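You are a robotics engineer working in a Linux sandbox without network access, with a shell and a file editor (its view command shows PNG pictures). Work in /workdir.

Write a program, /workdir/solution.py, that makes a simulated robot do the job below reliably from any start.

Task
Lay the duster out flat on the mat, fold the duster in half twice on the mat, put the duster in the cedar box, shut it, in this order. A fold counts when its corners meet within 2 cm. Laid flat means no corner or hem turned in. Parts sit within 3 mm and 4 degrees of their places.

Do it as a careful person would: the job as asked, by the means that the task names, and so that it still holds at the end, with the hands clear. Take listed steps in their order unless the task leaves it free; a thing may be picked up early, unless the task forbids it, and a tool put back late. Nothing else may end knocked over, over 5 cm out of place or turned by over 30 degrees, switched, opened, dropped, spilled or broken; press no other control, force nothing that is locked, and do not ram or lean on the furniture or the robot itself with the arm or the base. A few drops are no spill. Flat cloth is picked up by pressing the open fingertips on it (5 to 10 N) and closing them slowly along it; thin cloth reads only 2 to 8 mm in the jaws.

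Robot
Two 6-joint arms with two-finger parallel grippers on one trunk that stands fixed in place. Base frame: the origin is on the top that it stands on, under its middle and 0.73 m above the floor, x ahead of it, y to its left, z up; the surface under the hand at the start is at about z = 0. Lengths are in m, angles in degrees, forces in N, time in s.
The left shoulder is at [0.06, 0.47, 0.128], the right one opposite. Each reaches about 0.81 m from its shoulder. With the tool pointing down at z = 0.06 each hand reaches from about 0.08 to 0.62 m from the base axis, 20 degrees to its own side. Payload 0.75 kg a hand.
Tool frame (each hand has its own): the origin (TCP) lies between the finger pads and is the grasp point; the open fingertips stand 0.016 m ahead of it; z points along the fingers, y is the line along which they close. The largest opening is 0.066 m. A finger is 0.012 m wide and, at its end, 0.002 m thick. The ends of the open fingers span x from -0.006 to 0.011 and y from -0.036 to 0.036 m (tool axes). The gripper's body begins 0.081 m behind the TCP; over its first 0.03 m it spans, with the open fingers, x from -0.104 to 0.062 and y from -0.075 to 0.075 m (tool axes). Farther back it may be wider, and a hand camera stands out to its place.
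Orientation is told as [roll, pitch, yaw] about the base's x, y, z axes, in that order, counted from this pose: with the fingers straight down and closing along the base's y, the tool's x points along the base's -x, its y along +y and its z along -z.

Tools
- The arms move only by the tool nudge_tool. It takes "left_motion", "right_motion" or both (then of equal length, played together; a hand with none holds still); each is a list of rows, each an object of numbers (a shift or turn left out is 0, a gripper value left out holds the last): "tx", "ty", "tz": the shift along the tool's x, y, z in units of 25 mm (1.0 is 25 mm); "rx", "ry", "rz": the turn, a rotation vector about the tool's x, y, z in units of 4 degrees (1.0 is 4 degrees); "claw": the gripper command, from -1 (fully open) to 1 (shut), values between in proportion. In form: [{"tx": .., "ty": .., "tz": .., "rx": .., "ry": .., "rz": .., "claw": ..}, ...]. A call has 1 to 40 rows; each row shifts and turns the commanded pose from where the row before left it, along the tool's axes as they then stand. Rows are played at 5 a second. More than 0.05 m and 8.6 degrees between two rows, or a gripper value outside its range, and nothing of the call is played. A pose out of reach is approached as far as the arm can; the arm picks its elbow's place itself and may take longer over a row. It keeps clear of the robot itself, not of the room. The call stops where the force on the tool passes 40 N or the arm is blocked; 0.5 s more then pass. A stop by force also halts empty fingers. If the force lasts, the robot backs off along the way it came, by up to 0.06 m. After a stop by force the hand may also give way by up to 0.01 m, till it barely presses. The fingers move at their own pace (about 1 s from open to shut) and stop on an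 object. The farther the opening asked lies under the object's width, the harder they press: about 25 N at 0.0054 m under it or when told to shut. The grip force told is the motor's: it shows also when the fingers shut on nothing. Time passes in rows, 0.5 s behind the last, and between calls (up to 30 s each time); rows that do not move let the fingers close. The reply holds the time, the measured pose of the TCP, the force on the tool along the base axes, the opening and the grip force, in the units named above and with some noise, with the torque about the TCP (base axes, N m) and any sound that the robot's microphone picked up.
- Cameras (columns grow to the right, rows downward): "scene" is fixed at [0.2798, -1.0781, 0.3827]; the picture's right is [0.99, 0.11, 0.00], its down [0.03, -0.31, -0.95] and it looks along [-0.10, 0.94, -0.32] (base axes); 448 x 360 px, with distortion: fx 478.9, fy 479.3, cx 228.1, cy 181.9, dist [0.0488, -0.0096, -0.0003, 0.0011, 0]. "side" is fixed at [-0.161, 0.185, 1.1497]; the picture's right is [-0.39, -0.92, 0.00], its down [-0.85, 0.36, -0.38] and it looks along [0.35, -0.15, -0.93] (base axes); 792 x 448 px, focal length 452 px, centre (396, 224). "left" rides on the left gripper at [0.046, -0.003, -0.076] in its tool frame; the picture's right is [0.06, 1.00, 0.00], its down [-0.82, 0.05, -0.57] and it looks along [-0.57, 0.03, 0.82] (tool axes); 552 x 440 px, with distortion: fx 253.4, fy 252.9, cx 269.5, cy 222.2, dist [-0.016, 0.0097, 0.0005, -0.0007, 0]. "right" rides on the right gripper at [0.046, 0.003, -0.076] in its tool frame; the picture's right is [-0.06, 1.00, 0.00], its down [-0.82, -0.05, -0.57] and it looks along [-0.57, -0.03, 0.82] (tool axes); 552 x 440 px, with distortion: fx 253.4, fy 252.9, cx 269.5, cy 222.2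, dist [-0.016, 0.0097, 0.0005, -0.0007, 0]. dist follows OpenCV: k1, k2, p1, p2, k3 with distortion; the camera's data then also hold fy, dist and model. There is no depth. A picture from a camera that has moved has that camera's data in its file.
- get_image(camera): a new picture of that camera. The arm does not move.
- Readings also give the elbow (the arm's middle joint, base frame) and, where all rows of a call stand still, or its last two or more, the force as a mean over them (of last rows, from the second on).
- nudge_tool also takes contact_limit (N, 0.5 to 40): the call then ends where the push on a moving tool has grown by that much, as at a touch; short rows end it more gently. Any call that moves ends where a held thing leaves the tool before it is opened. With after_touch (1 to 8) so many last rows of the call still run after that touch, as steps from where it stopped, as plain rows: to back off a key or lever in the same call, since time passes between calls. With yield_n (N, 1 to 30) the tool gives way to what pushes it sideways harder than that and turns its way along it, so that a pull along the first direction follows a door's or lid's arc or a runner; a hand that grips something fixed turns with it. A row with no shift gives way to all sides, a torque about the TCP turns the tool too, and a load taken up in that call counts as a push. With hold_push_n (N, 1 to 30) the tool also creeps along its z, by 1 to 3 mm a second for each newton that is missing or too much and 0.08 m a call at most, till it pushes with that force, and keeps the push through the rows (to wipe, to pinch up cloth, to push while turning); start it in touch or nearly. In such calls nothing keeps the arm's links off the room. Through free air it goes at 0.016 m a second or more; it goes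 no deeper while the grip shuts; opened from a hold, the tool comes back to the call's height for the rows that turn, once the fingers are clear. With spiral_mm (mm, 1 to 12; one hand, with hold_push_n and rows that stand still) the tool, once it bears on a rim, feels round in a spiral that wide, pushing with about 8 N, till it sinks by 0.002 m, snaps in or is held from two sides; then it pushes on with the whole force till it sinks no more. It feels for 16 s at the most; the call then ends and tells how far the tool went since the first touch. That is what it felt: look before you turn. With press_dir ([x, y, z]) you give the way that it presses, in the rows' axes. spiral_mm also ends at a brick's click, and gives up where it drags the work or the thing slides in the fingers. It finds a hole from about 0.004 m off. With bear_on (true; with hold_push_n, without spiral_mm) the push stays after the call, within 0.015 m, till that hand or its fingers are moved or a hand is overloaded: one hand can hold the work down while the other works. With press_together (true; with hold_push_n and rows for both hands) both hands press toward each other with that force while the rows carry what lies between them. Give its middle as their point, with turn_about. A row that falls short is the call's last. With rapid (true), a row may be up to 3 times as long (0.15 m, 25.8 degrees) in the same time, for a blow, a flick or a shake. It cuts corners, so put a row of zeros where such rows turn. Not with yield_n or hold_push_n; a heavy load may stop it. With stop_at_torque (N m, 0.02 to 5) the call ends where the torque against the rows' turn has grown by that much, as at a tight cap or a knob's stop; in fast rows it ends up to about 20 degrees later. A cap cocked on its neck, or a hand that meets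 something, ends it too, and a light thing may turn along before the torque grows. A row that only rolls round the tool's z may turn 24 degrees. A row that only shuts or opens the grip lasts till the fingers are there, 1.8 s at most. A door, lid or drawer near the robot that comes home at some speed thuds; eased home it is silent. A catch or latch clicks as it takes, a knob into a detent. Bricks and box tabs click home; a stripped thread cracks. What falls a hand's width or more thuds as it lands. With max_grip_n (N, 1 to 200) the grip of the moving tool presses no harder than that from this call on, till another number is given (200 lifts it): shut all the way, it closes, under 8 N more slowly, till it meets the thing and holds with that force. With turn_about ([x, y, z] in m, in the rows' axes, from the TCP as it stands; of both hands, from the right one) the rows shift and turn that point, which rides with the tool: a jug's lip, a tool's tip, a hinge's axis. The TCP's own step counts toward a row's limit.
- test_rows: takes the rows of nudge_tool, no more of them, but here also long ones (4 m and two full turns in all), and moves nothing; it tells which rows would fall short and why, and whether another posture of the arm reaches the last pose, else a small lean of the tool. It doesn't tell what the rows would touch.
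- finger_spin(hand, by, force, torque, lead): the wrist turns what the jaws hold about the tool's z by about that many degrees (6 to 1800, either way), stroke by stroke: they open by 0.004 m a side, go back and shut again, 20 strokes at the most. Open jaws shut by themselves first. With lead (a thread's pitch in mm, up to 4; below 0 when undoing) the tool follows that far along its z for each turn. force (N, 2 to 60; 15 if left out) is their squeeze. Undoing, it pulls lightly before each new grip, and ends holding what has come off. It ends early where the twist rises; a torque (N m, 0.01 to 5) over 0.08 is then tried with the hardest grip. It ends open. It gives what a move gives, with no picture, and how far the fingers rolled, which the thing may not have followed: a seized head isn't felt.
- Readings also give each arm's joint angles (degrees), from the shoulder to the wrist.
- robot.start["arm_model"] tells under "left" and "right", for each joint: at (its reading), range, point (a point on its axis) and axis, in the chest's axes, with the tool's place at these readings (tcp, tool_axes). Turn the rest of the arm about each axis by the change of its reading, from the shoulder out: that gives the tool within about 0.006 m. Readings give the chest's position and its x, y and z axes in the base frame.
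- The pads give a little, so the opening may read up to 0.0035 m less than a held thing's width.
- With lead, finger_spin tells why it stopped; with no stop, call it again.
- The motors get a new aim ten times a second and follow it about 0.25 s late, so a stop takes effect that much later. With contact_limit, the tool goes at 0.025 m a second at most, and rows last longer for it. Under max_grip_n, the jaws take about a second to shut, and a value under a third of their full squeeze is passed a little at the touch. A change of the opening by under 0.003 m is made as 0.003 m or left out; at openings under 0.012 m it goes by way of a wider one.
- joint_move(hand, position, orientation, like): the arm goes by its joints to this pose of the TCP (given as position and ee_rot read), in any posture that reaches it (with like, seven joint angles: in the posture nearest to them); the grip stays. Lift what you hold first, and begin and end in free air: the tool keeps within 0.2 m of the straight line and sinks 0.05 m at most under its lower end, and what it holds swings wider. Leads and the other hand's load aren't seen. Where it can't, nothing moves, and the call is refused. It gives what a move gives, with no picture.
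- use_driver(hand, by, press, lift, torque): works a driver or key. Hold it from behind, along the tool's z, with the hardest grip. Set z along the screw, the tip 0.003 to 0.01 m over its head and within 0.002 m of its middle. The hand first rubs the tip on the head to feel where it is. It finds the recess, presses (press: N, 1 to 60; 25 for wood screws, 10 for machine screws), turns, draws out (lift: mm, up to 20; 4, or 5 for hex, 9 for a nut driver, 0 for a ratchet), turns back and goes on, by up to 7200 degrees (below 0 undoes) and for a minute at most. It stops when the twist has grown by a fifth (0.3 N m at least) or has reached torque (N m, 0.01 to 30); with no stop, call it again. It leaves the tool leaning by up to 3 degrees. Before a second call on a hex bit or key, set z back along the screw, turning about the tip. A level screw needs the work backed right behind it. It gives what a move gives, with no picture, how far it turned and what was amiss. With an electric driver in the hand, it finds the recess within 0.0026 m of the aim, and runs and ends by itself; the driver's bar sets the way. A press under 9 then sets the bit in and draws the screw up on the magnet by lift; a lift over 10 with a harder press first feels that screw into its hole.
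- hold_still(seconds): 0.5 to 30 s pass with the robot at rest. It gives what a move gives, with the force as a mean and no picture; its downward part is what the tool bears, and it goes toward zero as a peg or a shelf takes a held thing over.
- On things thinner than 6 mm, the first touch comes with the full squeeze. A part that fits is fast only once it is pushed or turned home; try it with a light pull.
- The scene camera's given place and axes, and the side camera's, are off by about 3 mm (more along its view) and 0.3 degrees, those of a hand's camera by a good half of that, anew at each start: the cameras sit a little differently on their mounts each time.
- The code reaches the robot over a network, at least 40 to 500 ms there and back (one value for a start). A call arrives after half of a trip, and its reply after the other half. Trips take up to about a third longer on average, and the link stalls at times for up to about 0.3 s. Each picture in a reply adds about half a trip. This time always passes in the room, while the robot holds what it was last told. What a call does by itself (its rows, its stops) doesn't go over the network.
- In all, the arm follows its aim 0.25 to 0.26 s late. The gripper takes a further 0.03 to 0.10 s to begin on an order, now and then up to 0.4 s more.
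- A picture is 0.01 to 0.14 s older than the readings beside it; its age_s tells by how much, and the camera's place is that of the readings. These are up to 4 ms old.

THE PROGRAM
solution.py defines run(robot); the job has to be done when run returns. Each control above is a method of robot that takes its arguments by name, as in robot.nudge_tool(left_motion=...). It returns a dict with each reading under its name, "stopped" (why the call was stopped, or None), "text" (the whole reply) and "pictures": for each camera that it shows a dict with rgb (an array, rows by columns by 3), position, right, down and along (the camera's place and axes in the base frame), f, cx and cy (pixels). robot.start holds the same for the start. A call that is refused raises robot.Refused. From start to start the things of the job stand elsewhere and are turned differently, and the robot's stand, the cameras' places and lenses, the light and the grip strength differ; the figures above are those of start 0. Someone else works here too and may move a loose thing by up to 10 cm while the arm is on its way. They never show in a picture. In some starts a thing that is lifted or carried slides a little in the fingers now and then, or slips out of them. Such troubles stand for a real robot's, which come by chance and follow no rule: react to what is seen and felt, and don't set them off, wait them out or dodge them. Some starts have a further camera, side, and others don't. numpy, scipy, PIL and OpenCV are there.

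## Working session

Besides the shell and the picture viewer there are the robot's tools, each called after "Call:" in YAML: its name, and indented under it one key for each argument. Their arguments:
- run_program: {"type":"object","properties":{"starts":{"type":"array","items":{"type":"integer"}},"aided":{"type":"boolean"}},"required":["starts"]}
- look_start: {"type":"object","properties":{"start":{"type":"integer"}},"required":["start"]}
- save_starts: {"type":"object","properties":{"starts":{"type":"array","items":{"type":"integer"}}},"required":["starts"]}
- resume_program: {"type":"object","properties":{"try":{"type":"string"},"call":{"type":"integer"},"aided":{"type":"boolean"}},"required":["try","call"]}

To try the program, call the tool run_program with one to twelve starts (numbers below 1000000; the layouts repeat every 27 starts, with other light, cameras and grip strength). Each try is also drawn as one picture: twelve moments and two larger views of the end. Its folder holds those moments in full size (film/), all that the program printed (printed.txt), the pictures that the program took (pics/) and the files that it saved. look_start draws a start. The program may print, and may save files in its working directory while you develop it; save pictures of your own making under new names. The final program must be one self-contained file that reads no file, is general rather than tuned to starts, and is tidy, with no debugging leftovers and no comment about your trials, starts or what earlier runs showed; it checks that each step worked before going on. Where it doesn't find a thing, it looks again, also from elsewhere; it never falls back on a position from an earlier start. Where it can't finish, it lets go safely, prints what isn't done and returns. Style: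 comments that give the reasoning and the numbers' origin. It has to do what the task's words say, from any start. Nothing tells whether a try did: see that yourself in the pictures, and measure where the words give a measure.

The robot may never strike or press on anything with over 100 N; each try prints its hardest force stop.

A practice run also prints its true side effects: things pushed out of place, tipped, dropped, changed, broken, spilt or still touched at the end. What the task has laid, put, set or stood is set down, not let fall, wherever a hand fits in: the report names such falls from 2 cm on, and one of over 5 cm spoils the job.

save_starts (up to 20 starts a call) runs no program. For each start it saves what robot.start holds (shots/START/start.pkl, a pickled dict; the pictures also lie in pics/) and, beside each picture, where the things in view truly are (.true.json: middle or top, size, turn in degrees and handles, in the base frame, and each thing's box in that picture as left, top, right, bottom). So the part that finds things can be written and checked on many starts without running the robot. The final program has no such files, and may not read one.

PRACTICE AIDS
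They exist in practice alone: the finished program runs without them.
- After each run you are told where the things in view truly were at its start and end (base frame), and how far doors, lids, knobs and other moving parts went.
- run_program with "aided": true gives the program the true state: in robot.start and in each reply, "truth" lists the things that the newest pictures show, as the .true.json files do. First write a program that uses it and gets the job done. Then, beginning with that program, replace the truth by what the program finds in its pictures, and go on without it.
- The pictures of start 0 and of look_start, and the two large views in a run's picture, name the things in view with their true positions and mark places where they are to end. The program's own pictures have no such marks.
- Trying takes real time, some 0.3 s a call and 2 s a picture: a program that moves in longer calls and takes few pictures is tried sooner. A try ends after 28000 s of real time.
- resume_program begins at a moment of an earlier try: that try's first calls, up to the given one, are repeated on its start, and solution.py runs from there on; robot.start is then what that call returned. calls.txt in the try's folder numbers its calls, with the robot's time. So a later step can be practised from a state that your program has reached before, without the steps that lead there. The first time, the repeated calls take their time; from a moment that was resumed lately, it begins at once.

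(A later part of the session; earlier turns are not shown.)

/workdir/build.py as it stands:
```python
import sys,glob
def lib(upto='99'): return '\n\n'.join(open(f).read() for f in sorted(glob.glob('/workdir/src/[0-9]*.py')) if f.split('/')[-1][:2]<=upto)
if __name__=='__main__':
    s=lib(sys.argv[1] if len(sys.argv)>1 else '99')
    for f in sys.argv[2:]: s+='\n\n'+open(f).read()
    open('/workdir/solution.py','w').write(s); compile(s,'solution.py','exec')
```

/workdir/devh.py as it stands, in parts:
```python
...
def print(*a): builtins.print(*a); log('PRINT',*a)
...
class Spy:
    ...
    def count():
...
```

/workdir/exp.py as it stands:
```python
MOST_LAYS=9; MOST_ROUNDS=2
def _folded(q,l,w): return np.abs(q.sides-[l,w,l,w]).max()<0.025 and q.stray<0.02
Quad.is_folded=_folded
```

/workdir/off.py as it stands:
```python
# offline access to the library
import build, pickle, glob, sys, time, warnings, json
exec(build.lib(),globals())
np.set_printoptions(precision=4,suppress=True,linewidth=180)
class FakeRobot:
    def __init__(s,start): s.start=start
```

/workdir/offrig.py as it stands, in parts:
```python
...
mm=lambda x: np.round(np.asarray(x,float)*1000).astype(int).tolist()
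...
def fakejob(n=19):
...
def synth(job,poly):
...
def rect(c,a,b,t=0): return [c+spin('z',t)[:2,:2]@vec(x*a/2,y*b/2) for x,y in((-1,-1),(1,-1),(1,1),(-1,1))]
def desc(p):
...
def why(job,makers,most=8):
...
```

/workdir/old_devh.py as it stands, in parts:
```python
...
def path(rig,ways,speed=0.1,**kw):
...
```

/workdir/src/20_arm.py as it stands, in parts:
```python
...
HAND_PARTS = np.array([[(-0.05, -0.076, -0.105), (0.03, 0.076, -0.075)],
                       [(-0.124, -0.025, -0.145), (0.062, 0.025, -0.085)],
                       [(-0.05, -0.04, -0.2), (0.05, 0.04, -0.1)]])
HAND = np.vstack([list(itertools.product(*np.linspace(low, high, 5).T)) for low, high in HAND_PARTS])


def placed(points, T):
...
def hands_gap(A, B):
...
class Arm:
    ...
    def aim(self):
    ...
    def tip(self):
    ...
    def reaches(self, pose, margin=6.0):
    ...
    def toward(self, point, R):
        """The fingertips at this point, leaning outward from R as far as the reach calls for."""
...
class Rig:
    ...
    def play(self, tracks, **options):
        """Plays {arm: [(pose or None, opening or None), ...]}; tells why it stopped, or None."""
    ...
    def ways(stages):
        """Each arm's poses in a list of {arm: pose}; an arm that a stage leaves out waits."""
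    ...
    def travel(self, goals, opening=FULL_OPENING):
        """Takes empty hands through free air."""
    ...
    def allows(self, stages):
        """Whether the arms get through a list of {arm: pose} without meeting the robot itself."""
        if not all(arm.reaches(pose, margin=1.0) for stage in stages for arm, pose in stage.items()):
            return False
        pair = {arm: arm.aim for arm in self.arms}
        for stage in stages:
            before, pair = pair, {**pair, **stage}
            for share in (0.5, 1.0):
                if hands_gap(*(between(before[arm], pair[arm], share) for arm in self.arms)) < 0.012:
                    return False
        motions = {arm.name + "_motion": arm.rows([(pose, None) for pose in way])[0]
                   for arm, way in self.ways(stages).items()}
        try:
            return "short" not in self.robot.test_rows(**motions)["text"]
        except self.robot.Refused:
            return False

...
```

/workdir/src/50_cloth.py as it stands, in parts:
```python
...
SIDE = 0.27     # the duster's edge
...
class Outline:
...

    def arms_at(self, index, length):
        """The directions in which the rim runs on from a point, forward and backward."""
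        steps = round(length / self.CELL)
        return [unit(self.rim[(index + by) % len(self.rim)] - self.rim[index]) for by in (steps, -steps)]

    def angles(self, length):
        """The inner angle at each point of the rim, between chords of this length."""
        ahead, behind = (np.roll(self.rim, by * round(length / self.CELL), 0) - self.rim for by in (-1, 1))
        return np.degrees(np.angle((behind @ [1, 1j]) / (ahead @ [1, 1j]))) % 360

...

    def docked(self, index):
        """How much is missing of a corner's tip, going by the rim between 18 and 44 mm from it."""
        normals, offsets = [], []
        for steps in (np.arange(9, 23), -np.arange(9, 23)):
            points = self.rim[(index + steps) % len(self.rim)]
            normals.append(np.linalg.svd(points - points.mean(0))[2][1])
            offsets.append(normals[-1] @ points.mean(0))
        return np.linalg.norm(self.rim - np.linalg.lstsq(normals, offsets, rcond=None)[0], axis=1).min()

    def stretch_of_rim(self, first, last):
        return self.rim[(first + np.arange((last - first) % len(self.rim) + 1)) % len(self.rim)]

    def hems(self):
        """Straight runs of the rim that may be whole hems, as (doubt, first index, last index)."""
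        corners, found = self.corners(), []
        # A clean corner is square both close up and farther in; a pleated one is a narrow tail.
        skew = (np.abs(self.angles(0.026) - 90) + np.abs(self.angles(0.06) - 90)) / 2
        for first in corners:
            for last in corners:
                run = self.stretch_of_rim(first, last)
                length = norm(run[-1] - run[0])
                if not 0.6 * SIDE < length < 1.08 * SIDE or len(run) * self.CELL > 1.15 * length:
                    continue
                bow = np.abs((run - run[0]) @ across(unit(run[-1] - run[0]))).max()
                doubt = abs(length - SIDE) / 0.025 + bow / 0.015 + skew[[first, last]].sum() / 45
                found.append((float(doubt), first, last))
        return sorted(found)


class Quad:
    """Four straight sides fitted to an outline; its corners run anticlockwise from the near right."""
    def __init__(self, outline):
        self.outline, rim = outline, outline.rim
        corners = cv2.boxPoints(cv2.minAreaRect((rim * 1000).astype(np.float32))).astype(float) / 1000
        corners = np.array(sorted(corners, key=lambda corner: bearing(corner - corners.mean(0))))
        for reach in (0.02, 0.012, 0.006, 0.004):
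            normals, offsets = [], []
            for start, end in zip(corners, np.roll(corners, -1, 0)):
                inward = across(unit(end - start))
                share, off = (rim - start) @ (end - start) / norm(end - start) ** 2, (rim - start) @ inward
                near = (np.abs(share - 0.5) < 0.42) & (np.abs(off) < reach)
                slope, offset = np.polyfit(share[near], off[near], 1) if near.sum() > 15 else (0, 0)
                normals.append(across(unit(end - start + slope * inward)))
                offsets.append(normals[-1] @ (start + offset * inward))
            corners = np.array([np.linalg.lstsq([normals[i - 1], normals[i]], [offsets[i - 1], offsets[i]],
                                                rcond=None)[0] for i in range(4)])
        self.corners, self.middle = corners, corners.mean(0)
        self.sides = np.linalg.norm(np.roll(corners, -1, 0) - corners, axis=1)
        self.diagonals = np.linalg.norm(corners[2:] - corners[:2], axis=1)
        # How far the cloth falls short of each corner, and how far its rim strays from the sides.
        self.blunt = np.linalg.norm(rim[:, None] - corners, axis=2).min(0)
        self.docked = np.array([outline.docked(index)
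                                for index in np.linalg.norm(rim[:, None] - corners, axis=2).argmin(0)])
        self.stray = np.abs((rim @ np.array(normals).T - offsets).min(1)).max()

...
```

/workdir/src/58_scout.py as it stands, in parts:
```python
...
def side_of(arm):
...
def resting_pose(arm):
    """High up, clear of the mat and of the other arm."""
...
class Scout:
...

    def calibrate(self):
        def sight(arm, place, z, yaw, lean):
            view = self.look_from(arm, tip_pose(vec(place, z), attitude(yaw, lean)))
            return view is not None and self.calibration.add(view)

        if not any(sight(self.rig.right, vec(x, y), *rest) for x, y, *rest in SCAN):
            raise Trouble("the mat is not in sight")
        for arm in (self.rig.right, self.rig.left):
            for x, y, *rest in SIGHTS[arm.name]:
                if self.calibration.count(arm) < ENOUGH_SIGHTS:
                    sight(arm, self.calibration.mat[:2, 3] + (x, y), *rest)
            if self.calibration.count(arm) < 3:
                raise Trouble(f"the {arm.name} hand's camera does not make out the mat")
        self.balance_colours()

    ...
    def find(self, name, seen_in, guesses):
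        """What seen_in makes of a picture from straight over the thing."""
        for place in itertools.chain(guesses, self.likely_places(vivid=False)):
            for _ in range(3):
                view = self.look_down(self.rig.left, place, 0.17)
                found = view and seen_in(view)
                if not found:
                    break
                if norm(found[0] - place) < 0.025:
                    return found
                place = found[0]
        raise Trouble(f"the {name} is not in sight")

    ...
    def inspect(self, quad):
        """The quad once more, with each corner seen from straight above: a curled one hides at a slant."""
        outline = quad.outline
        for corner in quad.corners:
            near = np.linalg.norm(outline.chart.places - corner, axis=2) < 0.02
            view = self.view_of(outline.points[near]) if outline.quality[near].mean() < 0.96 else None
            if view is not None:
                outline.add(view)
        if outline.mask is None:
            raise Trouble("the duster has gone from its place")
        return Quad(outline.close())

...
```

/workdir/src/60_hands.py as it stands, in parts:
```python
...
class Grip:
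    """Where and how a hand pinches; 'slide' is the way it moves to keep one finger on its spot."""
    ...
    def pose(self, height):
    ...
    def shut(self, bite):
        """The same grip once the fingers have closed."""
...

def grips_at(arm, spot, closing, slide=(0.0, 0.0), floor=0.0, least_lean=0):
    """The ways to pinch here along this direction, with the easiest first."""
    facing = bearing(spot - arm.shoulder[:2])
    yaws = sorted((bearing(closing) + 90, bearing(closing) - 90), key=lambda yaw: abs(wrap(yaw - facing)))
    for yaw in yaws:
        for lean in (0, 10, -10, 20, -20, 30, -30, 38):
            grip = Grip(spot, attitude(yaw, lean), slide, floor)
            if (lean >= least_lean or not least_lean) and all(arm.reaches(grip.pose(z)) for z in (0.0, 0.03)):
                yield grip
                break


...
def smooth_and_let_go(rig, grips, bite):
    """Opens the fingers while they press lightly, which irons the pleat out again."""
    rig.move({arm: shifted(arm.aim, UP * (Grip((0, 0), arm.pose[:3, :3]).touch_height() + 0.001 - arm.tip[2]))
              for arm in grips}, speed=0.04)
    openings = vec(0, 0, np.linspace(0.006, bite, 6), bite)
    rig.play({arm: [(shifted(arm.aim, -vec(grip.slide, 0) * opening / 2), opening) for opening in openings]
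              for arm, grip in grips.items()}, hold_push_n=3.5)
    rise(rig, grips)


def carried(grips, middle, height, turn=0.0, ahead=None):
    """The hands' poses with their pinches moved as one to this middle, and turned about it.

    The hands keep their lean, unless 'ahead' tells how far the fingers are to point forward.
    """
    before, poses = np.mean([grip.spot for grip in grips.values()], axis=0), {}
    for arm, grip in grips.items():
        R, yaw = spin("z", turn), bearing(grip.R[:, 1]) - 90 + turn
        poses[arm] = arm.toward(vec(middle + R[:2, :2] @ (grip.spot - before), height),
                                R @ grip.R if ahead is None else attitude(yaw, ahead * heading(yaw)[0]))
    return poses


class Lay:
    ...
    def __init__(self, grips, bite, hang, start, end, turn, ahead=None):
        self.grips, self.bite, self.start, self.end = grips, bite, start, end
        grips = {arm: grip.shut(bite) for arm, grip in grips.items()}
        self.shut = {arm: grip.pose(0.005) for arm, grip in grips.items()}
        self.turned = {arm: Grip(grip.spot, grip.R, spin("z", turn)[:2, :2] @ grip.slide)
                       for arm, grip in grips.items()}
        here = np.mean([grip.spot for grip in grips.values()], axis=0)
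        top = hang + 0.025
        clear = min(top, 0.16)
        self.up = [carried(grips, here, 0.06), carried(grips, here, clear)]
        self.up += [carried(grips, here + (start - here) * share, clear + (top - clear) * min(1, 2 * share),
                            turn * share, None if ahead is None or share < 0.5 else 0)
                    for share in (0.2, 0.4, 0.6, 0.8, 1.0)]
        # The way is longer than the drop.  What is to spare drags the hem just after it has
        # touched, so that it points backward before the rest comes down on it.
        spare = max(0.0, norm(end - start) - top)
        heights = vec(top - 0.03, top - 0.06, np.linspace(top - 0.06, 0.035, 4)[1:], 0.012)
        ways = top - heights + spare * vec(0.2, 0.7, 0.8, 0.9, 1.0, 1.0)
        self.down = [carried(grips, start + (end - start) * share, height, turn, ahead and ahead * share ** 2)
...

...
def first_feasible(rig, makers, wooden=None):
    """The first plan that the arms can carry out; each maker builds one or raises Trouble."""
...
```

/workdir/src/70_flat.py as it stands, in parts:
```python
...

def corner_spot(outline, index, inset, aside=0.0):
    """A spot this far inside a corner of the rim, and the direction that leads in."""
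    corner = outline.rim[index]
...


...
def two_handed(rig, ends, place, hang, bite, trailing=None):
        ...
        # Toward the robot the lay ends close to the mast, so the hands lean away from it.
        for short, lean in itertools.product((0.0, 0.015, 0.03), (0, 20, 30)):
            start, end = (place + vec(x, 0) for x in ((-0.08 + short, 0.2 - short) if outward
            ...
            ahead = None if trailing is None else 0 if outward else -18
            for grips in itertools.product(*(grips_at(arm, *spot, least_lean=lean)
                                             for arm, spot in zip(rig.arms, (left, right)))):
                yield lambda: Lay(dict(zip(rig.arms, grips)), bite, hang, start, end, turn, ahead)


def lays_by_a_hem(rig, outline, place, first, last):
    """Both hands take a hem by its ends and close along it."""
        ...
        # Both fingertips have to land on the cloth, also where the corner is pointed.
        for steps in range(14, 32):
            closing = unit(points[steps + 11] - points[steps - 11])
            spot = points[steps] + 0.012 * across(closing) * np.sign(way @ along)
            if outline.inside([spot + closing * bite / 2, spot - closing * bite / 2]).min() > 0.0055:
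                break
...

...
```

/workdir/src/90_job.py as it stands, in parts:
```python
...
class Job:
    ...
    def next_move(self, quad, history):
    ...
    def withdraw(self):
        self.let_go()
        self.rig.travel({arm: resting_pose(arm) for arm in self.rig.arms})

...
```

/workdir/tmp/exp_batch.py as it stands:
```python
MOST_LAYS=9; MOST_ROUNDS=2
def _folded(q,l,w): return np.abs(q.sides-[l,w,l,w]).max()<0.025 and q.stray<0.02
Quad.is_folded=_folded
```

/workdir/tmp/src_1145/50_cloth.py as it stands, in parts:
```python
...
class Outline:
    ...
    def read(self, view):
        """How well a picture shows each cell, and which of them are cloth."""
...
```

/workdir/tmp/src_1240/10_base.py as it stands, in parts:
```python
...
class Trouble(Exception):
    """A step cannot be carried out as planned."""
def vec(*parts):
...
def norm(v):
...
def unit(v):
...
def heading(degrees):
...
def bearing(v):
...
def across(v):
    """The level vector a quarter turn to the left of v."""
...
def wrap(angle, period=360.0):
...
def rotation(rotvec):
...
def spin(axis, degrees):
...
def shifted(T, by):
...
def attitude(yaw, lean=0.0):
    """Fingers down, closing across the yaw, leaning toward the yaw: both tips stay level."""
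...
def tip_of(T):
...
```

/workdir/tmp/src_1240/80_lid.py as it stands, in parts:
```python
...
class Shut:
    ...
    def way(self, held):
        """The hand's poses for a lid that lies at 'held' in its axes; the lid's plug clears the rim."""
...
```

```bash
cd /workdir && python3 - <<'EOF'
def sub(f,a,b):
    s=open(f).read(); assert s.count(a)==1,(f,a,s.count(a)); open(f,'w').write(s.replace(a,b))
H='src/60_hands.py'
sub(H,'''def grips_at(arm, spot, closing, slide=(0.0, 0.0), floor=0.0, least_lean=0):''','''def grips_at(arm, spot, closing, slide=(0.0, 0.0), floor=0.0, leans=None):''')
sub(H,'''        for lean in (0, 10, -10, 20, -20, 30, -30, 38):
            grip = Grip(spot, attitude(yaw, lean), slide, floor)
            if (lean >= least_lean or not least_lean) and all(arm.reaches(grip.pose(z)) for z in (0.0, 0.03)):''','''        for lean in leans or (0, 10, -10, 20, -20, 30, -30, 38):
            grip = Grip(spot, attitude(yaw, lean), slide, floor)
            if all(arm.reaches(grip.pose(z)) for z in (0.0, 0.03)):''')
sub(H,'''    The hands keep their lean, unless 'ahead' tells how far the fingers are to point forward.
    """
    before, poses = np.mean([grip.spot for grip in grips.values()], axis=0), {}
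    for arm, grip in grips.items():
        R, yaw = spin("z", turn), bearing(grip.R[:, 1]) - 90 + turn
        poses[arm] = arm.toward(vec(middle + R[:2, :2] @ (grip.spot - before), height),
                                R @ grip.R if ahead is None else attitude(yaw, ahead * heading(yaw)[0]))
    return poses
''','''    The hands keep their lean, unless 'ahead' tells how far the fingers are to point forward.  Side
    by side, they then need 0.18 m between their pinches, and splay by what is missing of that.
    """
    before, poses = np.mean([grip.spot for grip in grips.values()], axis=0), {}
    for arm, grip in grips.items():
        out, R = spin("z", turn)[:2, :2] @ (grip.spot - before), spin("z", turn) @ grip.R
        if ahead is not None:
            yaw, splay = bearing(R[:, 1]) - 90, max(0.0, 0.09 - norm(out)) / 0.07
            R = rotation(vec(across(unit(out)), 0) * splay) @ attitude(yaw, ahead * heading(yaw)[0])
        poses[arm] = arm.toward(vec(middle + out, height), R)
    return poses
''')
sub(H,'''        self.turned = {''','''        if len(grips) == 2 and hands_gap(*self.shut.values()) < HANDS_APART:
            raise Trouble("the hands would meet")
        self.turned = {''')
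sub(H,'''    rig.play({arm: [(shifted(arm.aim, -vec(grip.slide, 0) * opening / 2), opening) for opening in openings]
''','''    rig.play({arm: [(shifted(arm.aim, vec(-grip.slide, abs(arm.aim[2, 1])) * opening / 2), opening)
                    for opening in openings]
''')
A='src/20_arm.py'
sub(A,'''.T)) for low, high in HAND_PARTS])
''','''.T)) for low, high in HAND_PARTS])
HANDS_APART = 0.012
''')
sub(A,'''for arm in self.arms)) < 0.012:''','''for arm in self.arms)) < HANDS_APART:''')
F='src/70_flat.py'
sub(F,'''        for short, lean in itertools.product((0.0, 0.015, 0.03), (0, 20, 30)):''','''        for short, leans in itertools.product((0.0, 0.015, 0.03), LEAN_PAIRS):''')
sub(F,'''grips_at(arm, *spot, least_lean=lean)
                                             for arm, spot in zip(rig.arms, (left, right)))):''','''grips_at(arm, *spot, leans=lean)
                                             for arm, spot, lean in zip(rig.arms, (left, right), leans))):''')
sub(F,'''def corner_spot(''','''# Where two pinches lie close together, the hands get past each other by leaning in opposite ways.
LEAN_PAIRS = ((None, None), ((25,), (-25,)), ((25,), (25,)), ((-25,), (25,)), ((35,), (35,)), ((35,), (-25,)))


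def corner_spot(''')
sub('src/58_scout.py','''    def calibrate(self):''','''    def rest(self):
        """Draws the hands back, first the one that is in the other's way."""
        for arm in sorted(self.rig.arms, key=lambda arm: -side_of(arm) * arm.tip[1]):
            if norm(arm.tip - tip_of(resting_pose(arm))) > 0.03:
                self.rig.travel({arm: resting_pose(arm)})

    def calibrate(self):''')
J='src/90_job.py'
sub(J,'''        outline = quad.outline
        if self.scout.wooden''','''        outline = quad.outline
        self.scout.rest()
        if self.scout.wooden''')
sub(J,'''        for _ in range(3):
            plan = first_feasible(self.rig, folds''','''        for _ in range(3):
            self.scout.rest()
            plan = first_feasible(self.rig, folds''')
sub(J,'''        self.rig.travel({arm: resting_pose(arm) for arm in self.rig.arms})''','''        self.scout.rest()''')
EOF
cat > tmp/t1.py <<'EOF'
import sys; sys.path.insert(0,'/workdir')
from offrig import *
job=fakejob(); rig=job.rig; P=job.place
for f in ('12/out006','13/out003','14/out003','15/out003','16/out003','17/out003','18/out003','19/out003','20/out003','21/out003','22/out003','23/out003'):
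  for mirror in (0,1):
    rim=pickle.load(open('/workdir/runs/049_start%s.pkl'%f,'rb'))['rim']
    if mirror: rim=rim*[1,-1]+[0,-0.29]
    o=synth(job,rim); t=time.time(); k,p=job.next_move(Quad(o),['ends']); print(f,mirror,k,desc(p),'%.1f'%(time.time()-t))
o=synth(job,rect(P+vec(0.05,0.065),.27,.27))
for d,a,b in o.hems(): print(desc(first_feasible(rig,lays_by_a_hem(rig,o,P,a,b),job.scout.wooden)))
EOF
python3 tmp/t1.py
```

```text
12/out006 0 corner [('r', [323, -120], -26, 0)] [272, 56][262, -354] 1.4
12/out006 1 corner [('r', [323, -170], 25, 0)] [272, 53][262, -357] 9.7
13/out003 0 corner [('r', [308, -135], -21, 0)] [272, 50][262, -360] 11.3
13/out003 1 corner [('r', [446, -282], 100, 0)] [272, 50][262, -360] 24.2
14/out003 0 hem [('l', [416, -7], -36, 25), ('r', [289, -146], 172, 25)] [452, -142][82, -142] 0.6
14/out003 1 hem [('l', [398, 25], -35, 25), ('r', [294, -110], -49, 25)] [452, -141][82, -141] 0.4
15/out003 0 corner [('r', [291, -120], -22, 0)] [272, 56][262, -354] 2.2
15/out003 1 hem [('l', [375, 25], -34, 0), ('r', [272, -166], -23, 0)] [452, -143][82, -143] 0.7
16/out003 0 hem [('l', [436, 3], -36, 25), ('r', [284, -121], -59, 25)] [452, -145][82, -145] 0.6
16/out003 1 hem [('l', [394, 34], -34, 0), ('r', [281, -142], 168, 0)] [452, -141][82, -141] 0.6
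17/out003 0 corner [('r', [316, -110], -25, 0)] [272, 58][262, -352] 1.4
17/out003 1 corner [('r', [316, -180], 25, 0)] [272, 50][262, -360] 22.9
18/out003 0 hem [('l', [412, 1], -37, 0), ('r', [283, -160], 174, 0)] [452, -142][82, -142] 0.7
18/out003 1 hem [('l', [396, 25], -39, 25), ('r', [285, -100], -51, 25)] [452, -150][82, -150] 0.4
19/out003 0 corner [('r', [434, -22], 78, 0)] [272, 57][262, -353] 11.1
19/out003 1 hem [('l', [389, 22], -46, 25), ('r', [282, -105], -48, 25)] [452, -148][82, -148] 0.4
20/out003 0 corner [('r', [281, -138], -14, 0)] [272, 58][262, -352] 4.2
20/out003 1 hem [('l', [382, 35], -37, 0), ('r', [262, -142], -28, 0)] [452, -145][82, -145] 0.6
21/out003 0 corner [('r', [312, -132], -6, 0)] [272, 53][262, -357] 1.3
21/out003 1 corner [('r', [312, -158], 7, 0)] [272, 54][262, -356] 1.4
22/out003 0 corner [('r', [309, -125], -21, 0)] [272, 50][262, -360] 2.0
22/out003 1 hem [('l', [402, 25], -39, 25), ('r', [312, -113], -43, 25)] [502, -84][132, -84] 45.4
23/out003 0 corner [('r', [413, -16], 68, 0)] [272, 57][262, -353] 2.8
23/out003 1 corner [('r', [413, -274], 110, 0)] [272, 56][262, -354] 31.8
[('l', [138, 27], 0, 0), ('r', [138, -189], 0, 0)] [452, -145][82, -145]
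[('l', [386, 27], 0, 0), ('r', [386, -187], 0, 0)] [132, -145][412, -145]
[('l', [369, 44], -90, 0), ('r', [153, 44], -90, 20)] [452, -145][82, -145]
[('l', [154, -204], -90, 30), ('r', [370, -204], 90, 0)] [452, -145][82, -145]
```

```bash
cd /workdir && cat > tmp/t2.py <<'EOF'
import sys; sys.path.insert(0,'/workdir')
from offrig import *
job=fakejob(); rig=job.rig; P=job.place
for f in ('12/out006','13/out003','17/out003','21/out003','22/out003','23/out003'):
    rim=pickle.load(open('/workdir/runs/049_start%s.pkl'%f,'rb'))['rim']*[1,-1]+[0,-0.29]
    o=synth(job,rim)
    for d,a,b in o.hems():
        w=bearing(o.rim[b]-o.rim[a]); print(f,round(d,1),round(w),mm(o.rim[a]),mm(o.rim[b]))
        if abs(wrap(w+135))<30 and d<7: why(job,lays_by_a_hem(rig,o,P,a,b),9)
EOF
python3 tmp/t2.py | cut -c1-230 | uniq -c;  python3 outv.py 6 0.46 runs/049_start12/out006.pkl runs/049_start{13,17,21,22,23}/out003.pkl
```

```text
      1 12/out006 3.0 93 [461, -254] [446, 3]
      1 12/out006 5.2 -119 [389, 1] [285, -188]
      9   trouble the hands would meet
      1 12/out006 5.8 -136 [446, 3] [284, -152]
      8   trouble the hands would meet
      1   [('l', [418, -4], 93, 25), ('r', [307, -132], -25, 25)] [452, -145][82, -145] clear False unreach [] gaps [269, 178, 118, 61, 61, 28, 28, 28, 28, 35, 97, 111, 130, 132, 64, 47, 41, 32, 29]
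      1 12/out006 5.8 -38 [285, -188] [417, -292]
      1 12/out006 6.2 -125 [389, 1] [284, -152]
      9   trouble the hands would meet
      1 13/out003 2.3 -121 [407, 60] [269, -170]
      1   trouble the hands would meet
      1   trouble the right arm does not reach [ 0.452 -0.231  0.27 ]
      1   trouble the hands would meet
      1   trouble the right arm does not reach [ 0.452 -0.231  0.27 ]
      1   trouble the hands would meet
      1   trouble the right arm does not reach [ 0.452 -0.231  0.27 ]
      1   [('l', [400, 31], -35, 25), ('r', [291, -146], -5, 25)] [452, -145][82, -145] clear True unreach [] gaps [261, 195, 120, 62, 62, 27, 27, 27, 27, 29, 54, 69, 80, 59, 38, 16, 8, 3, 1]
      1   trouble the hands would meet
      1   [('l', [400, 31], 145, 25), ('r', [291, -146], -5, 25)] [452, -145][82, -145] clear False unreach [] gaps [243, 175, 122, 62, 62, 27, 27, 27, 27, 29, 60, 68, 83, 60, 38, 16, 8, 3, 1]
      1 13/out003 3.7 -126 [407, 60] [273, -123]
      5   trouble the hands would meet
      1   [('l', [400, 31], -35, 25), ('r', [299, -110], -46, 25)] [452, -145][82, -145] clear True unreach [] gaps [270, 197, 112, 31, 31, 17, 17, 17, 17, 28, 74, 83, 93, 79, 54, 45, 47, 49, 48]
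      2   trouble the hands would meet
      1   [('l', [400, 31], 145, 25), ('r', [299, -110], 134, 25)] [452, -145][82, -145] clear False unreach [] gaps [205, 138, 85, 29, 29, 17, 17, 17, 17, 25, 70, 78, 88, 75, 52, 43, 46, 49, 48]
      1 13/out003 3.9 -40 [269, -170] [453, -324]
      1 13/out003 4.3 -48 [273, -123] [453, -324]
      1 13/out003 4.9 -133 [429, 46] [273, -123]
      5   trouble the hands would meet
      1   [('l', [402, 33], -35, 25), ('r', [299, -110], -46, 25)] [452, -145][82, -145] clear True unreach [] gaps [270, 198, 113, 33, 33, 21, 21, 21, 21, 32, 73, 82, 92, 78, 53, 44, 45, 47, 47]
      2   trouble the hands would meet
      1   [('l', [402, 33], 145, 25), ('r', [299, -110], 134, 25)] [452, -145][82, -145] clear False unreach [] gaps [205, 138, 86, 30, 30, 20, 20, 20, 20, 24, 68, 77, 87, 73, 50, 41, 44, 47, 47]
      1 17/out003 1.8 -118 [404, 43] [277, -197]
      1   [('l', [395, 16], -36, 0), ('r', [292, -175], -16, 0)] [452, -145][82, -145] clear True unreach [] gaps [250, 179, 104, 50, 50, 14, 14, 18, 30, 50, 63, 72, 88, 65, 41, 19, 7, 3, 2]
      1   [('l', [395, 16], -36, 0), ('r', [292, -175], 164, 0)] [452, -145][82, -145] clear True unreach [] gaps [230, 153, 108, 56, 56, 21, 21, 24, 32, 50, 63, 72, 88, 66, 46, 26, 14, 10, 9]
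      1   [('l', [395, 16], 144, 0), ('r', [292, -175], -16, 0)] [452, -145][82, -145] clear True unreach [] gaps [232, 160, 109, 54, 54, 18, 18, 25, 36, 55, 68, 77, 91, 70, 48, 25, 12, 8, 7]
      1   [('l', [395, 16], 144, 0), ('r', [292, -175], 164, 0)] [452, -145][82, -145] clear True unreach [] gaps [197, 121, 102, 57, 57, 21, 21, 25, 36, 55, 68, 77, 91, 70, 48, 26, 14, 10, 9]
      1   [('l', [395, 16], -36, 25), ('r', [292, -175], -16, 25)] [452, -145][82, -145] clear True unreach [] gaps [266, 204, 136, 62, 62, 26, 26, 26, 26, 35, 63, 72, 88, 65, 41, 19, 7, 3, 2]
      1   [('l', [395, 16], -36, 25), ('r', [292, -175], 164, 25)] [452, -145][82, -145] clear True unreach [] gaps [241, 167, 125, 71, 71, 35, 35, 35, 35, 38, 63, 72, 88, 66, 46, 26, 14, 10, 9]
      1   [('l', [395, 16], -36, 25), ('r', [292, -175], -16, 25)] [452, -145][82, -145] clear True unreach [] gaps [265, 198, 126, 65, 65, 29, 29, 29, 29, 32, 63, 72, 88, 65, 41, 19, 7, 3, 2]
      1   [('l', [395, 16], -36, 25), ('r', [292, -175], 164, 25)] [452, -145][82, -145] clear True unreach [] gaps [242, 169, 124, 62, 62, 26, 26, 26, 26, 35, 63, 72, 88, 66, 46, 26, 14, 10, 9]
      1   [('l', [395, 16], 144, 25), ('r', [292, -175], -16, 25)] [452, -145][82, -145] clear False unreach [] gaps [244, 181, 131, 69, 69, 33, 33, 33, 33, 37, 68, 77, 91, 70, 48, 25, 12, 8, 7]
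      1 17/out003 6.8 -40 [277, -197] [418, -317]
      1 21/out003 2.3 -132 [442, 30] [271, -163]
      9   trouble the hands would meet
      1 21/out003 4.0 -45 [271, -163] [433, -325]
      1 22/out003 2.2 -121 [410, 51] [270, -180]
      1   trouble the hands would meet
      1   [('l', [401, 24], -38, 0), ('r', [289, -158], 162, 0)] [452, -145][82, -145] clear True unreach [] gaps [228, 149, 104, 54, 54, 18, 18, 21, 28, 45, 64, 74, 84, 68, 48, 24, 16, 12, 11]
      1   [('l', [401, 24], 142, 0), ('r', [289, -158], -18, 0)] [452, -145][82, -145] clear True unreach [] gaps [231, 158, 106, 49, 49, 14, 14, 20, 31, 50, 68, 78, 88, 72, 49, 20, 12, 8, 7]
      1   [('l', [401, 24], 142, 0), ('r', [289, -158], 162, 0)] [452, -145][82, -145] clear True unreach [] gaps [195, 118, 98, 54, 54, 18, 18, 21, 31, 50, 68, 78, 88, 72, 49, 24, 16, 12, 11]
      1   [('l', [401, 24], -38, 25), ('r', [289, -158], -18, 25)] [452, -145][82, -145] clear True unreach [] gaps [264, 201, 132, 57, 57, 22, 22, 22, 22, 30, 64, 74, 84, 67, 42, 17, 9, 5, 4]
      1   [('l', [401, 24], -38, 25), ('r', [289, -158], 162, 25)] [452, -145][82, -145] clear True unreach [] gaps [238, 161, 119, 68, 68, 32, 32, 32, 32, 35, 64, 74, 84, 68, 48, 24, 16, 12, 11]
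      1   [('l', [401, 24], -38, 25), ('r', [289, -158], -18, 25)] [452, -145][82, -145] clear True unreach [] gaps [262, 194, 120, 62, 62, 26, 26, 26, 26, 29, 64, 74, 84, 67, 42, 17, 9, 5, 4]
      1   [('l', [401, 24], -38, 25), ('r', [289, -158], 162, 25)] [452, -145][82, -145] clear True unreach [] gaps [240, 166, 119, 57, 57, 22, 22, 22, 22, 30, 64, 74, 84, 68, 48, 24, 16, 12, 11]
      1   [('l', [401, 24], 142, 25), ('r', [289, -158], -18, 25)] [452, -145][82, -145] clear False unreach [] gaps [242, 178, 126, 64, 64, 29, 29, 29, 29, 33, 68, 78, 88, 72, 49, 20, 12, 8, 7]
      1 22/out003 3.0 -127 [431, 36] [270, -180]
      1   [('l', [402, 25], -39, 0), ('r', [289, -158], -18, 0)] [452, -145][82, -145] clear True unreach [] gaps [249, 177, 102, 48, 48, 12, 12, 16, 27, 43, 63, 73, 83, 66, 41, 19, 7, 3, 2]
      1   [('l', [402, 25], -39, 0), ('r', [289, -158], 162, 0)] [452, -145][82, -145] clear True unreach [] gaps [228, 150, 105, 55, 55, 20, 20, 22, 29, 43, 63, 73, 83, 66, 46, 26, 14, 10, 9]
      1   [('l', [402, 25], 141, 0), ('r', [289, -158], -18, 0)] [452, -145][82, -145] clear True unreach [] gaps [231, 160, 107, 51, 51, 17, 17, 23, 34, 49, 68, 77, 87, 71, 48, 25, 11, 8, 6]
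      1   [('l', [402, 25], 141, 0), ('r', [289, -158], 162, 0)] [452, -145][82, -145] clear True unreach [] gaps [196, 119, 99, 55, 55, 20, 20, 23, 34, 49, 68, 77, 87, 71, 48, 26, 14, 10, 9]
      1   [('l', [402, 25], -39, 25), ('r', [289, -158], -18, 25)] [452, -145][82, -145] clear True unreach [] gaps [264, 202, 133, 59, 59, 25, 25, 25, 25, 33, 63, 73, 83, 66, 41, 19, 7, 3, 2]
      1   [('l', [402, 25], -39, 25), ('r', [289, -158], 162, 25)] [452, -145][82, -145] clear True unreach [] gaps [238, 162, 120, 70, 70, 34, 34, 34, 34, 37, 63, 73, 83, 66, 46, 26, 14, 10, 9]
      1   [('l', [402, 25], -39, 25), ('r', [289, -158], -18, 25)] [452, -145][82, -145] clear True unreach [] gaps [262, 195, 122, 64, 64, 28, 28, 28, 28, 30, 63, 73, 83, 66, 41, 19, 7, 3, 2]
      1   [('l', [402, 25], -39, 25), ('r', [289, -158], 162, 25)] [452, -145][82, -145] clear True unreach [] gaps [240, 166, 121, 59, 59, 25, 25, 25, 25, 33, 63, 73, 83, 66, 46, 26, 14, 10, 9]
      1   [('l', [402, 25], 141, 25), ('r', [289, -158], -18, 25)] [452, -145][82, -145] clear False unreach [] gaps [242, 180, 128, 67, 67, 32, 32, 32, 32, 36, 68, 77, 87, 71, 48, 25, 11, 8, 6]
      1 22/out003 4.2 -127 [410, 51] [282, -122]
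      5   trouble the hands would meet
      1   [('l', [401, 24], -38, 25), ('r', [312, -113], -43, 25)] [452, -145][82, -145] clear True unreach [] gaps [266, 192, 106, 28, 28, 23, 23, 23, 23, 31, 76, 85, 94, 80, 56, 52, 50, 46, 44]
      2   trouble the hands would meet
      1   [('l', [401, 24], 142, 25), ('r', [312, -113], 137, 25)] [452, -145][82, -145] clear False unreach [] gaps [203, 138, 83, 28, 28, 23, 23, 23, 23, 30, 74, 82, 91, 78, 55, 52, 51, 49, 48]
      1 22/out003 5.6 -133 [431, 36] [282, -122]
      5   trouble the hands would meet
      1   [('l', [402, 25], -39, 25), ('r', [312, -113], -43, 25)] [452, -145][82, -145] clear True unreach [] gaps [266, 192, 108, 30, 30, 27, 27, 27, 27, 35, 74, 83, 92, 78, 53, 49, 47, 44, 42]
      2   trouble the hands would meet
      1   [('l', [402, 25], 141, 25), ('r', [312, -113], 137, 25)] [452, -145][82, -145] clear False unreach [] gaps [203, 139, 85, 29, 29, 26, 26, 26, 26, 33, 72, 80, 89, 76, 53, 49, 48, 46, 45]
      1 22/out003 5.7 -40 [270, -180] [431, -316]
      1 23/out003 3.3 -125 [411, 53] [256, -169]
      1   trouble the hands would meet
      1   [('l', [403, 24], -37, 0), ('r', [278, -147], 166, 0)] [452, -145][82, -145] clear True unreach [] gaps [226, 150, 107, 54, 54, 18, 18, 21, 29, 44, 64, 75, 86, 72, 51, 25, 18, 13, 12]
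      1   trouble the hands would meet
      1   [('l', [403, 24], 143, 0), ('r', [278, -147], 166, 0)] [452, -145][82, -145] clear True unreach [] gaps [193, 114, 95, 54, 54, 18, 18, 21, 29, 45, 65, 76, 86, 72, 51, 25, 18, 13, 12]
      1   [('l', [403, 24], -37, 25), ('r', [278, -147], -14, 25)] [452, -145][82, -145] clear True unreach [] gaps [260, 194, 120, 48, 48, 14, 14, 14, 14, 22, 60, 70, 81, 65, 44, 17, 10, 6, 4]
      1   [('l', [403, 24], -37, 25), ('r', [278, -147], 166, 25)] [452, -145][82, -145] clear True unreach [] gaps [237, 162, 122, 70, 70, 34, 34, 34, 34, 36, 64, 75, 86, 72, 51, 25, 18, 13, 12]
      1   [('l', [403, 24], -37, 25), ('r', [278, -147], -14, 25)] [452, -145][82, -145] clear True unreach [] gaps [259, 190, 116, 63, 63, 27, 27, 27, 27, 30, 60, 70, 81, 65, 44, 17, 10, 6, 4]
      1   [('l', [403, 24], -37, 25), ('r', [278, -147], 166, 25)] [452, -145][82, -145] clear True unreach [] gaps [237, 162, 110, 48, 48, 14, 14, 14, 14, 22, 64, 75, 86, 72, 51, 25, 18, 13, 12]
      1   [('l', [403, 24], 143, 25), ('r', [278, -147], -14, 25)] [452, -145][82, -145] clear False unreach [] gaps [240, 171, 117, 63, 63, 27, 27, 27, 27, 30, 65, 75, 84, 67, 44, 17, 10, 6, 4]
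      1 23/out003 3.8 -134 [411, 53] [257, -107]
      9   trouble the hands would meet
      1 23/out003 4.3 -40 [256, -169] [427, -314]
      1 23/out003 4.6 -141 [435, 37] [257, -107]
      9   trouble the hands would meet
      1 23/out003 5.1 -45 [256, -169] [404, -316]
```

View /workdir/tmp/a.png

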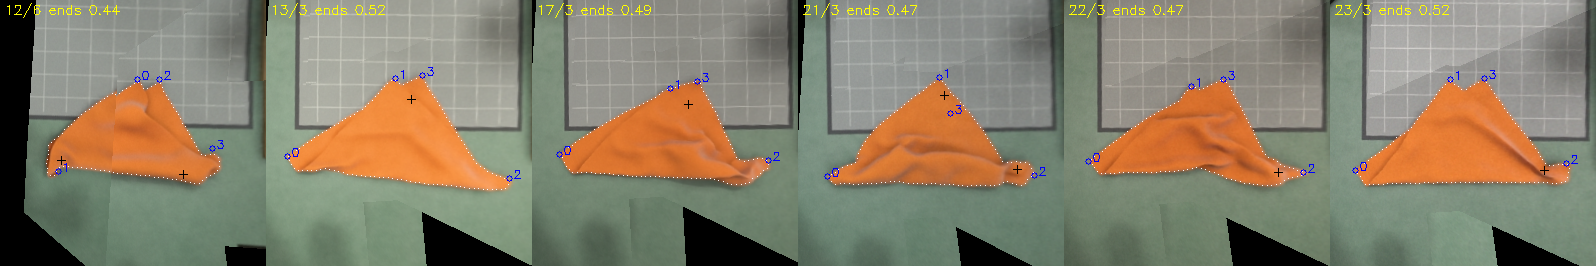

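```bash
cd /workdir && python3 - <<'EOF'
def sub(f,a,b):
    s=open(f).read(); assert s.count(a)==1,(f,a,s.count(a)); open(f,'w').write(s.replace(a,b))
H='src/60_hands.py'
sub(H,'''            yaw, splay = bearing(R[:, 1]) - 90, max(0.0, 0.09 - norm(out)) / 0.07
''','''            yaw, splay = bearing(out * (out @ R[:2, 1])) - 90, max(0.0, 0.09 - norm(out)) / 0.07
''')
F='src/70_flat.py'
sub(F,'''        for steps in range(14, 32):
            closing = unit(points[steps + 11] - points[steps - 11])
            spot = points[steps] + 0.012 * across(closing) * np.sign(way @ along)
''','''        for steps, inset in itertools.product(range(14, 32), (0.012, 0.016)):
            skew = wrap(bearing(points[steps + 11] - points[steps - 11]) - bearing(way))
            closing = heading(bearing(way) + np.clip(skew, -10, 10))
            spot = points[steps] + inset * across(along)
''')
sub('src/50_cloth.py','''                doubt = abs(length - SIDE) / 0.025 + bow / 0.015 + skew[[first, last]].sum() / 45
''','''                # A run that goes round a further corner may pass from one layer's hem to another's.
                passed = np.count_nonzero((corners - first - 1) % len(self.rim) < len(run) - 2)
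                doubt = abs(length - SIDE) / 0.025 + bow / 0.015 + skew[[first, last]].sum() / 45 + 2.5 * passed
''')
s=open('src/50_cloth.py').read()
a=s.index('    def docked'); b=s.index('    def stretch_of_rim'); s=s[:a]+s[b:]
a=s.index('        self.docked ='); b=s.index('        self.stray ='); s=s[:a]+s[b:]
a=s.index('    def arms_at'); b=s.index('    def angles'); s=s[:a]+s[b:]
open('src/50_cloth.py','w').write(s)
EOF
grep -n arms_at src/*; python3 tmp/t1.py
```

```text
12/out006 0 corner [('r', [323, -120], -26, 0)] [272, 56][262, -354] 0.8
12/out006 1 corner [('r', [323, -170], 25, 0)] [272, 53][262, -357] 0.7
13/out003 0 corner [('r', [308, -135], -21, 0)] [272, 50][262, -360] 2.9
13/out003 1 hem [('l', [400, 31], -35, 25), ('r', [300, -109], -46, 25)] [452, -150][82, -150] 0.4
14/out003 0 corner [('l', [421, 5], 88, 0)] [272, 58][262, -222] 4.4
14/out003 1 hem [('l', [398, 25], -35, 25), ('r', [296, -108], -48, 25)] [452, -141][82, -141] 0.4
15/out003 0 corner [('r', [291, -120], -22, 0)] [272, 56][262, -354] 2.7
15/out003 1 hem [('l', [374, 25], -34, 25), ('r', [293, -105], -45, 25)] [452, -143][82, -143] 0.4
16/out003 0 hem [('l', [437, 3], -37, 10), ('r', [272, -133], -31, 0)] [502, -80][132, -80] 5.3
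16/out003 1 hem [('l', [394, 33], -34, 25), ('r', [295, -101], -45, 25)] [452, -141][82, -141] 0.7
17/out003 0 corner [('r', [316, -110], -25, 0)] [272, 58][262, -352] 2.3
17/out003 1 hem [('l', [396, 17], -36, 0), ('r', [292, -175], -18, 0)] [452, -150][82, -150] 1.1
18/out003 0 corner [('r', [414, -12], 83, 0)] [272, 58][262, -352] 3.2
18/out003 1 hem [('l', [396, 25], -39, 25), ('r', [286, -99], -51, 25)] [452, -150][82, -150] 1.0
19/out003 0 hem [('l', [435, -9], -34, 10), ('r', [275, -159], -34, 0)] [502, -78][132, -78] 3.7
19/out003 1 hem [('l', [389, 22], -46, 25), ('r', [282, -104], -48, 25)] [452, -148][82, -148] 0.5
20/out003 0 corner [('r', [281, -138], -14, 0)] [272, 58][262, -352] 4.4
20/out003 1 hem [('l', [382, 35], -37, 0), ('r', [261, -144], -28, 0)] [452, -145][82, -145] 0.7
21/out003 0 corner [('r', [312, -132], -6, 0)] [272, 53][262, -357] 1.6
21/out003 1 corner [('r', [312, -158], 7, 0)] [272, 54][262, -356] 6.1
22/out003 0 corner [('r', [309, -125], -21, 0)] [272, 50][262, -360] 1.6
22/out003 1 hem [('l', [401, 24], -38, 25), ('r', [312, -112], -43, 25)] [452, -149][82, -149] 0.5
23/out003 0 corner [('r', [413, -16], 68, 0)] [272, 57][262, -353] 4.2
23/out003 1 hem [('l', [403, 25], -37, 0), ('r', [277, -151], -25, 0)] [502, -79][132, -79] 3.8
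[('l', [138, 27], 0, 0), ('r', [138, -189], 0, 0)] [452, -145][82, -145]
[('l', [386, 27], 0, 0), ('r', [386, -187], 0, 0)] [132, -145][412, -145]
[('l', [369, 44], -90, 0), ('r', [153, 44], -90, 20)] [452, -145][82, -145]
[('l', [154, -204], -90, 30), ('r', [370, -204], 90, 0)] [452, -145][82, -145]
```

```bash
cd /workdir && cp tmp/exp_batch.py exp.py && python3 build.py 99 devh.py exp.py && cp -r src tmp/src_1415
```

```text
(no output)
```

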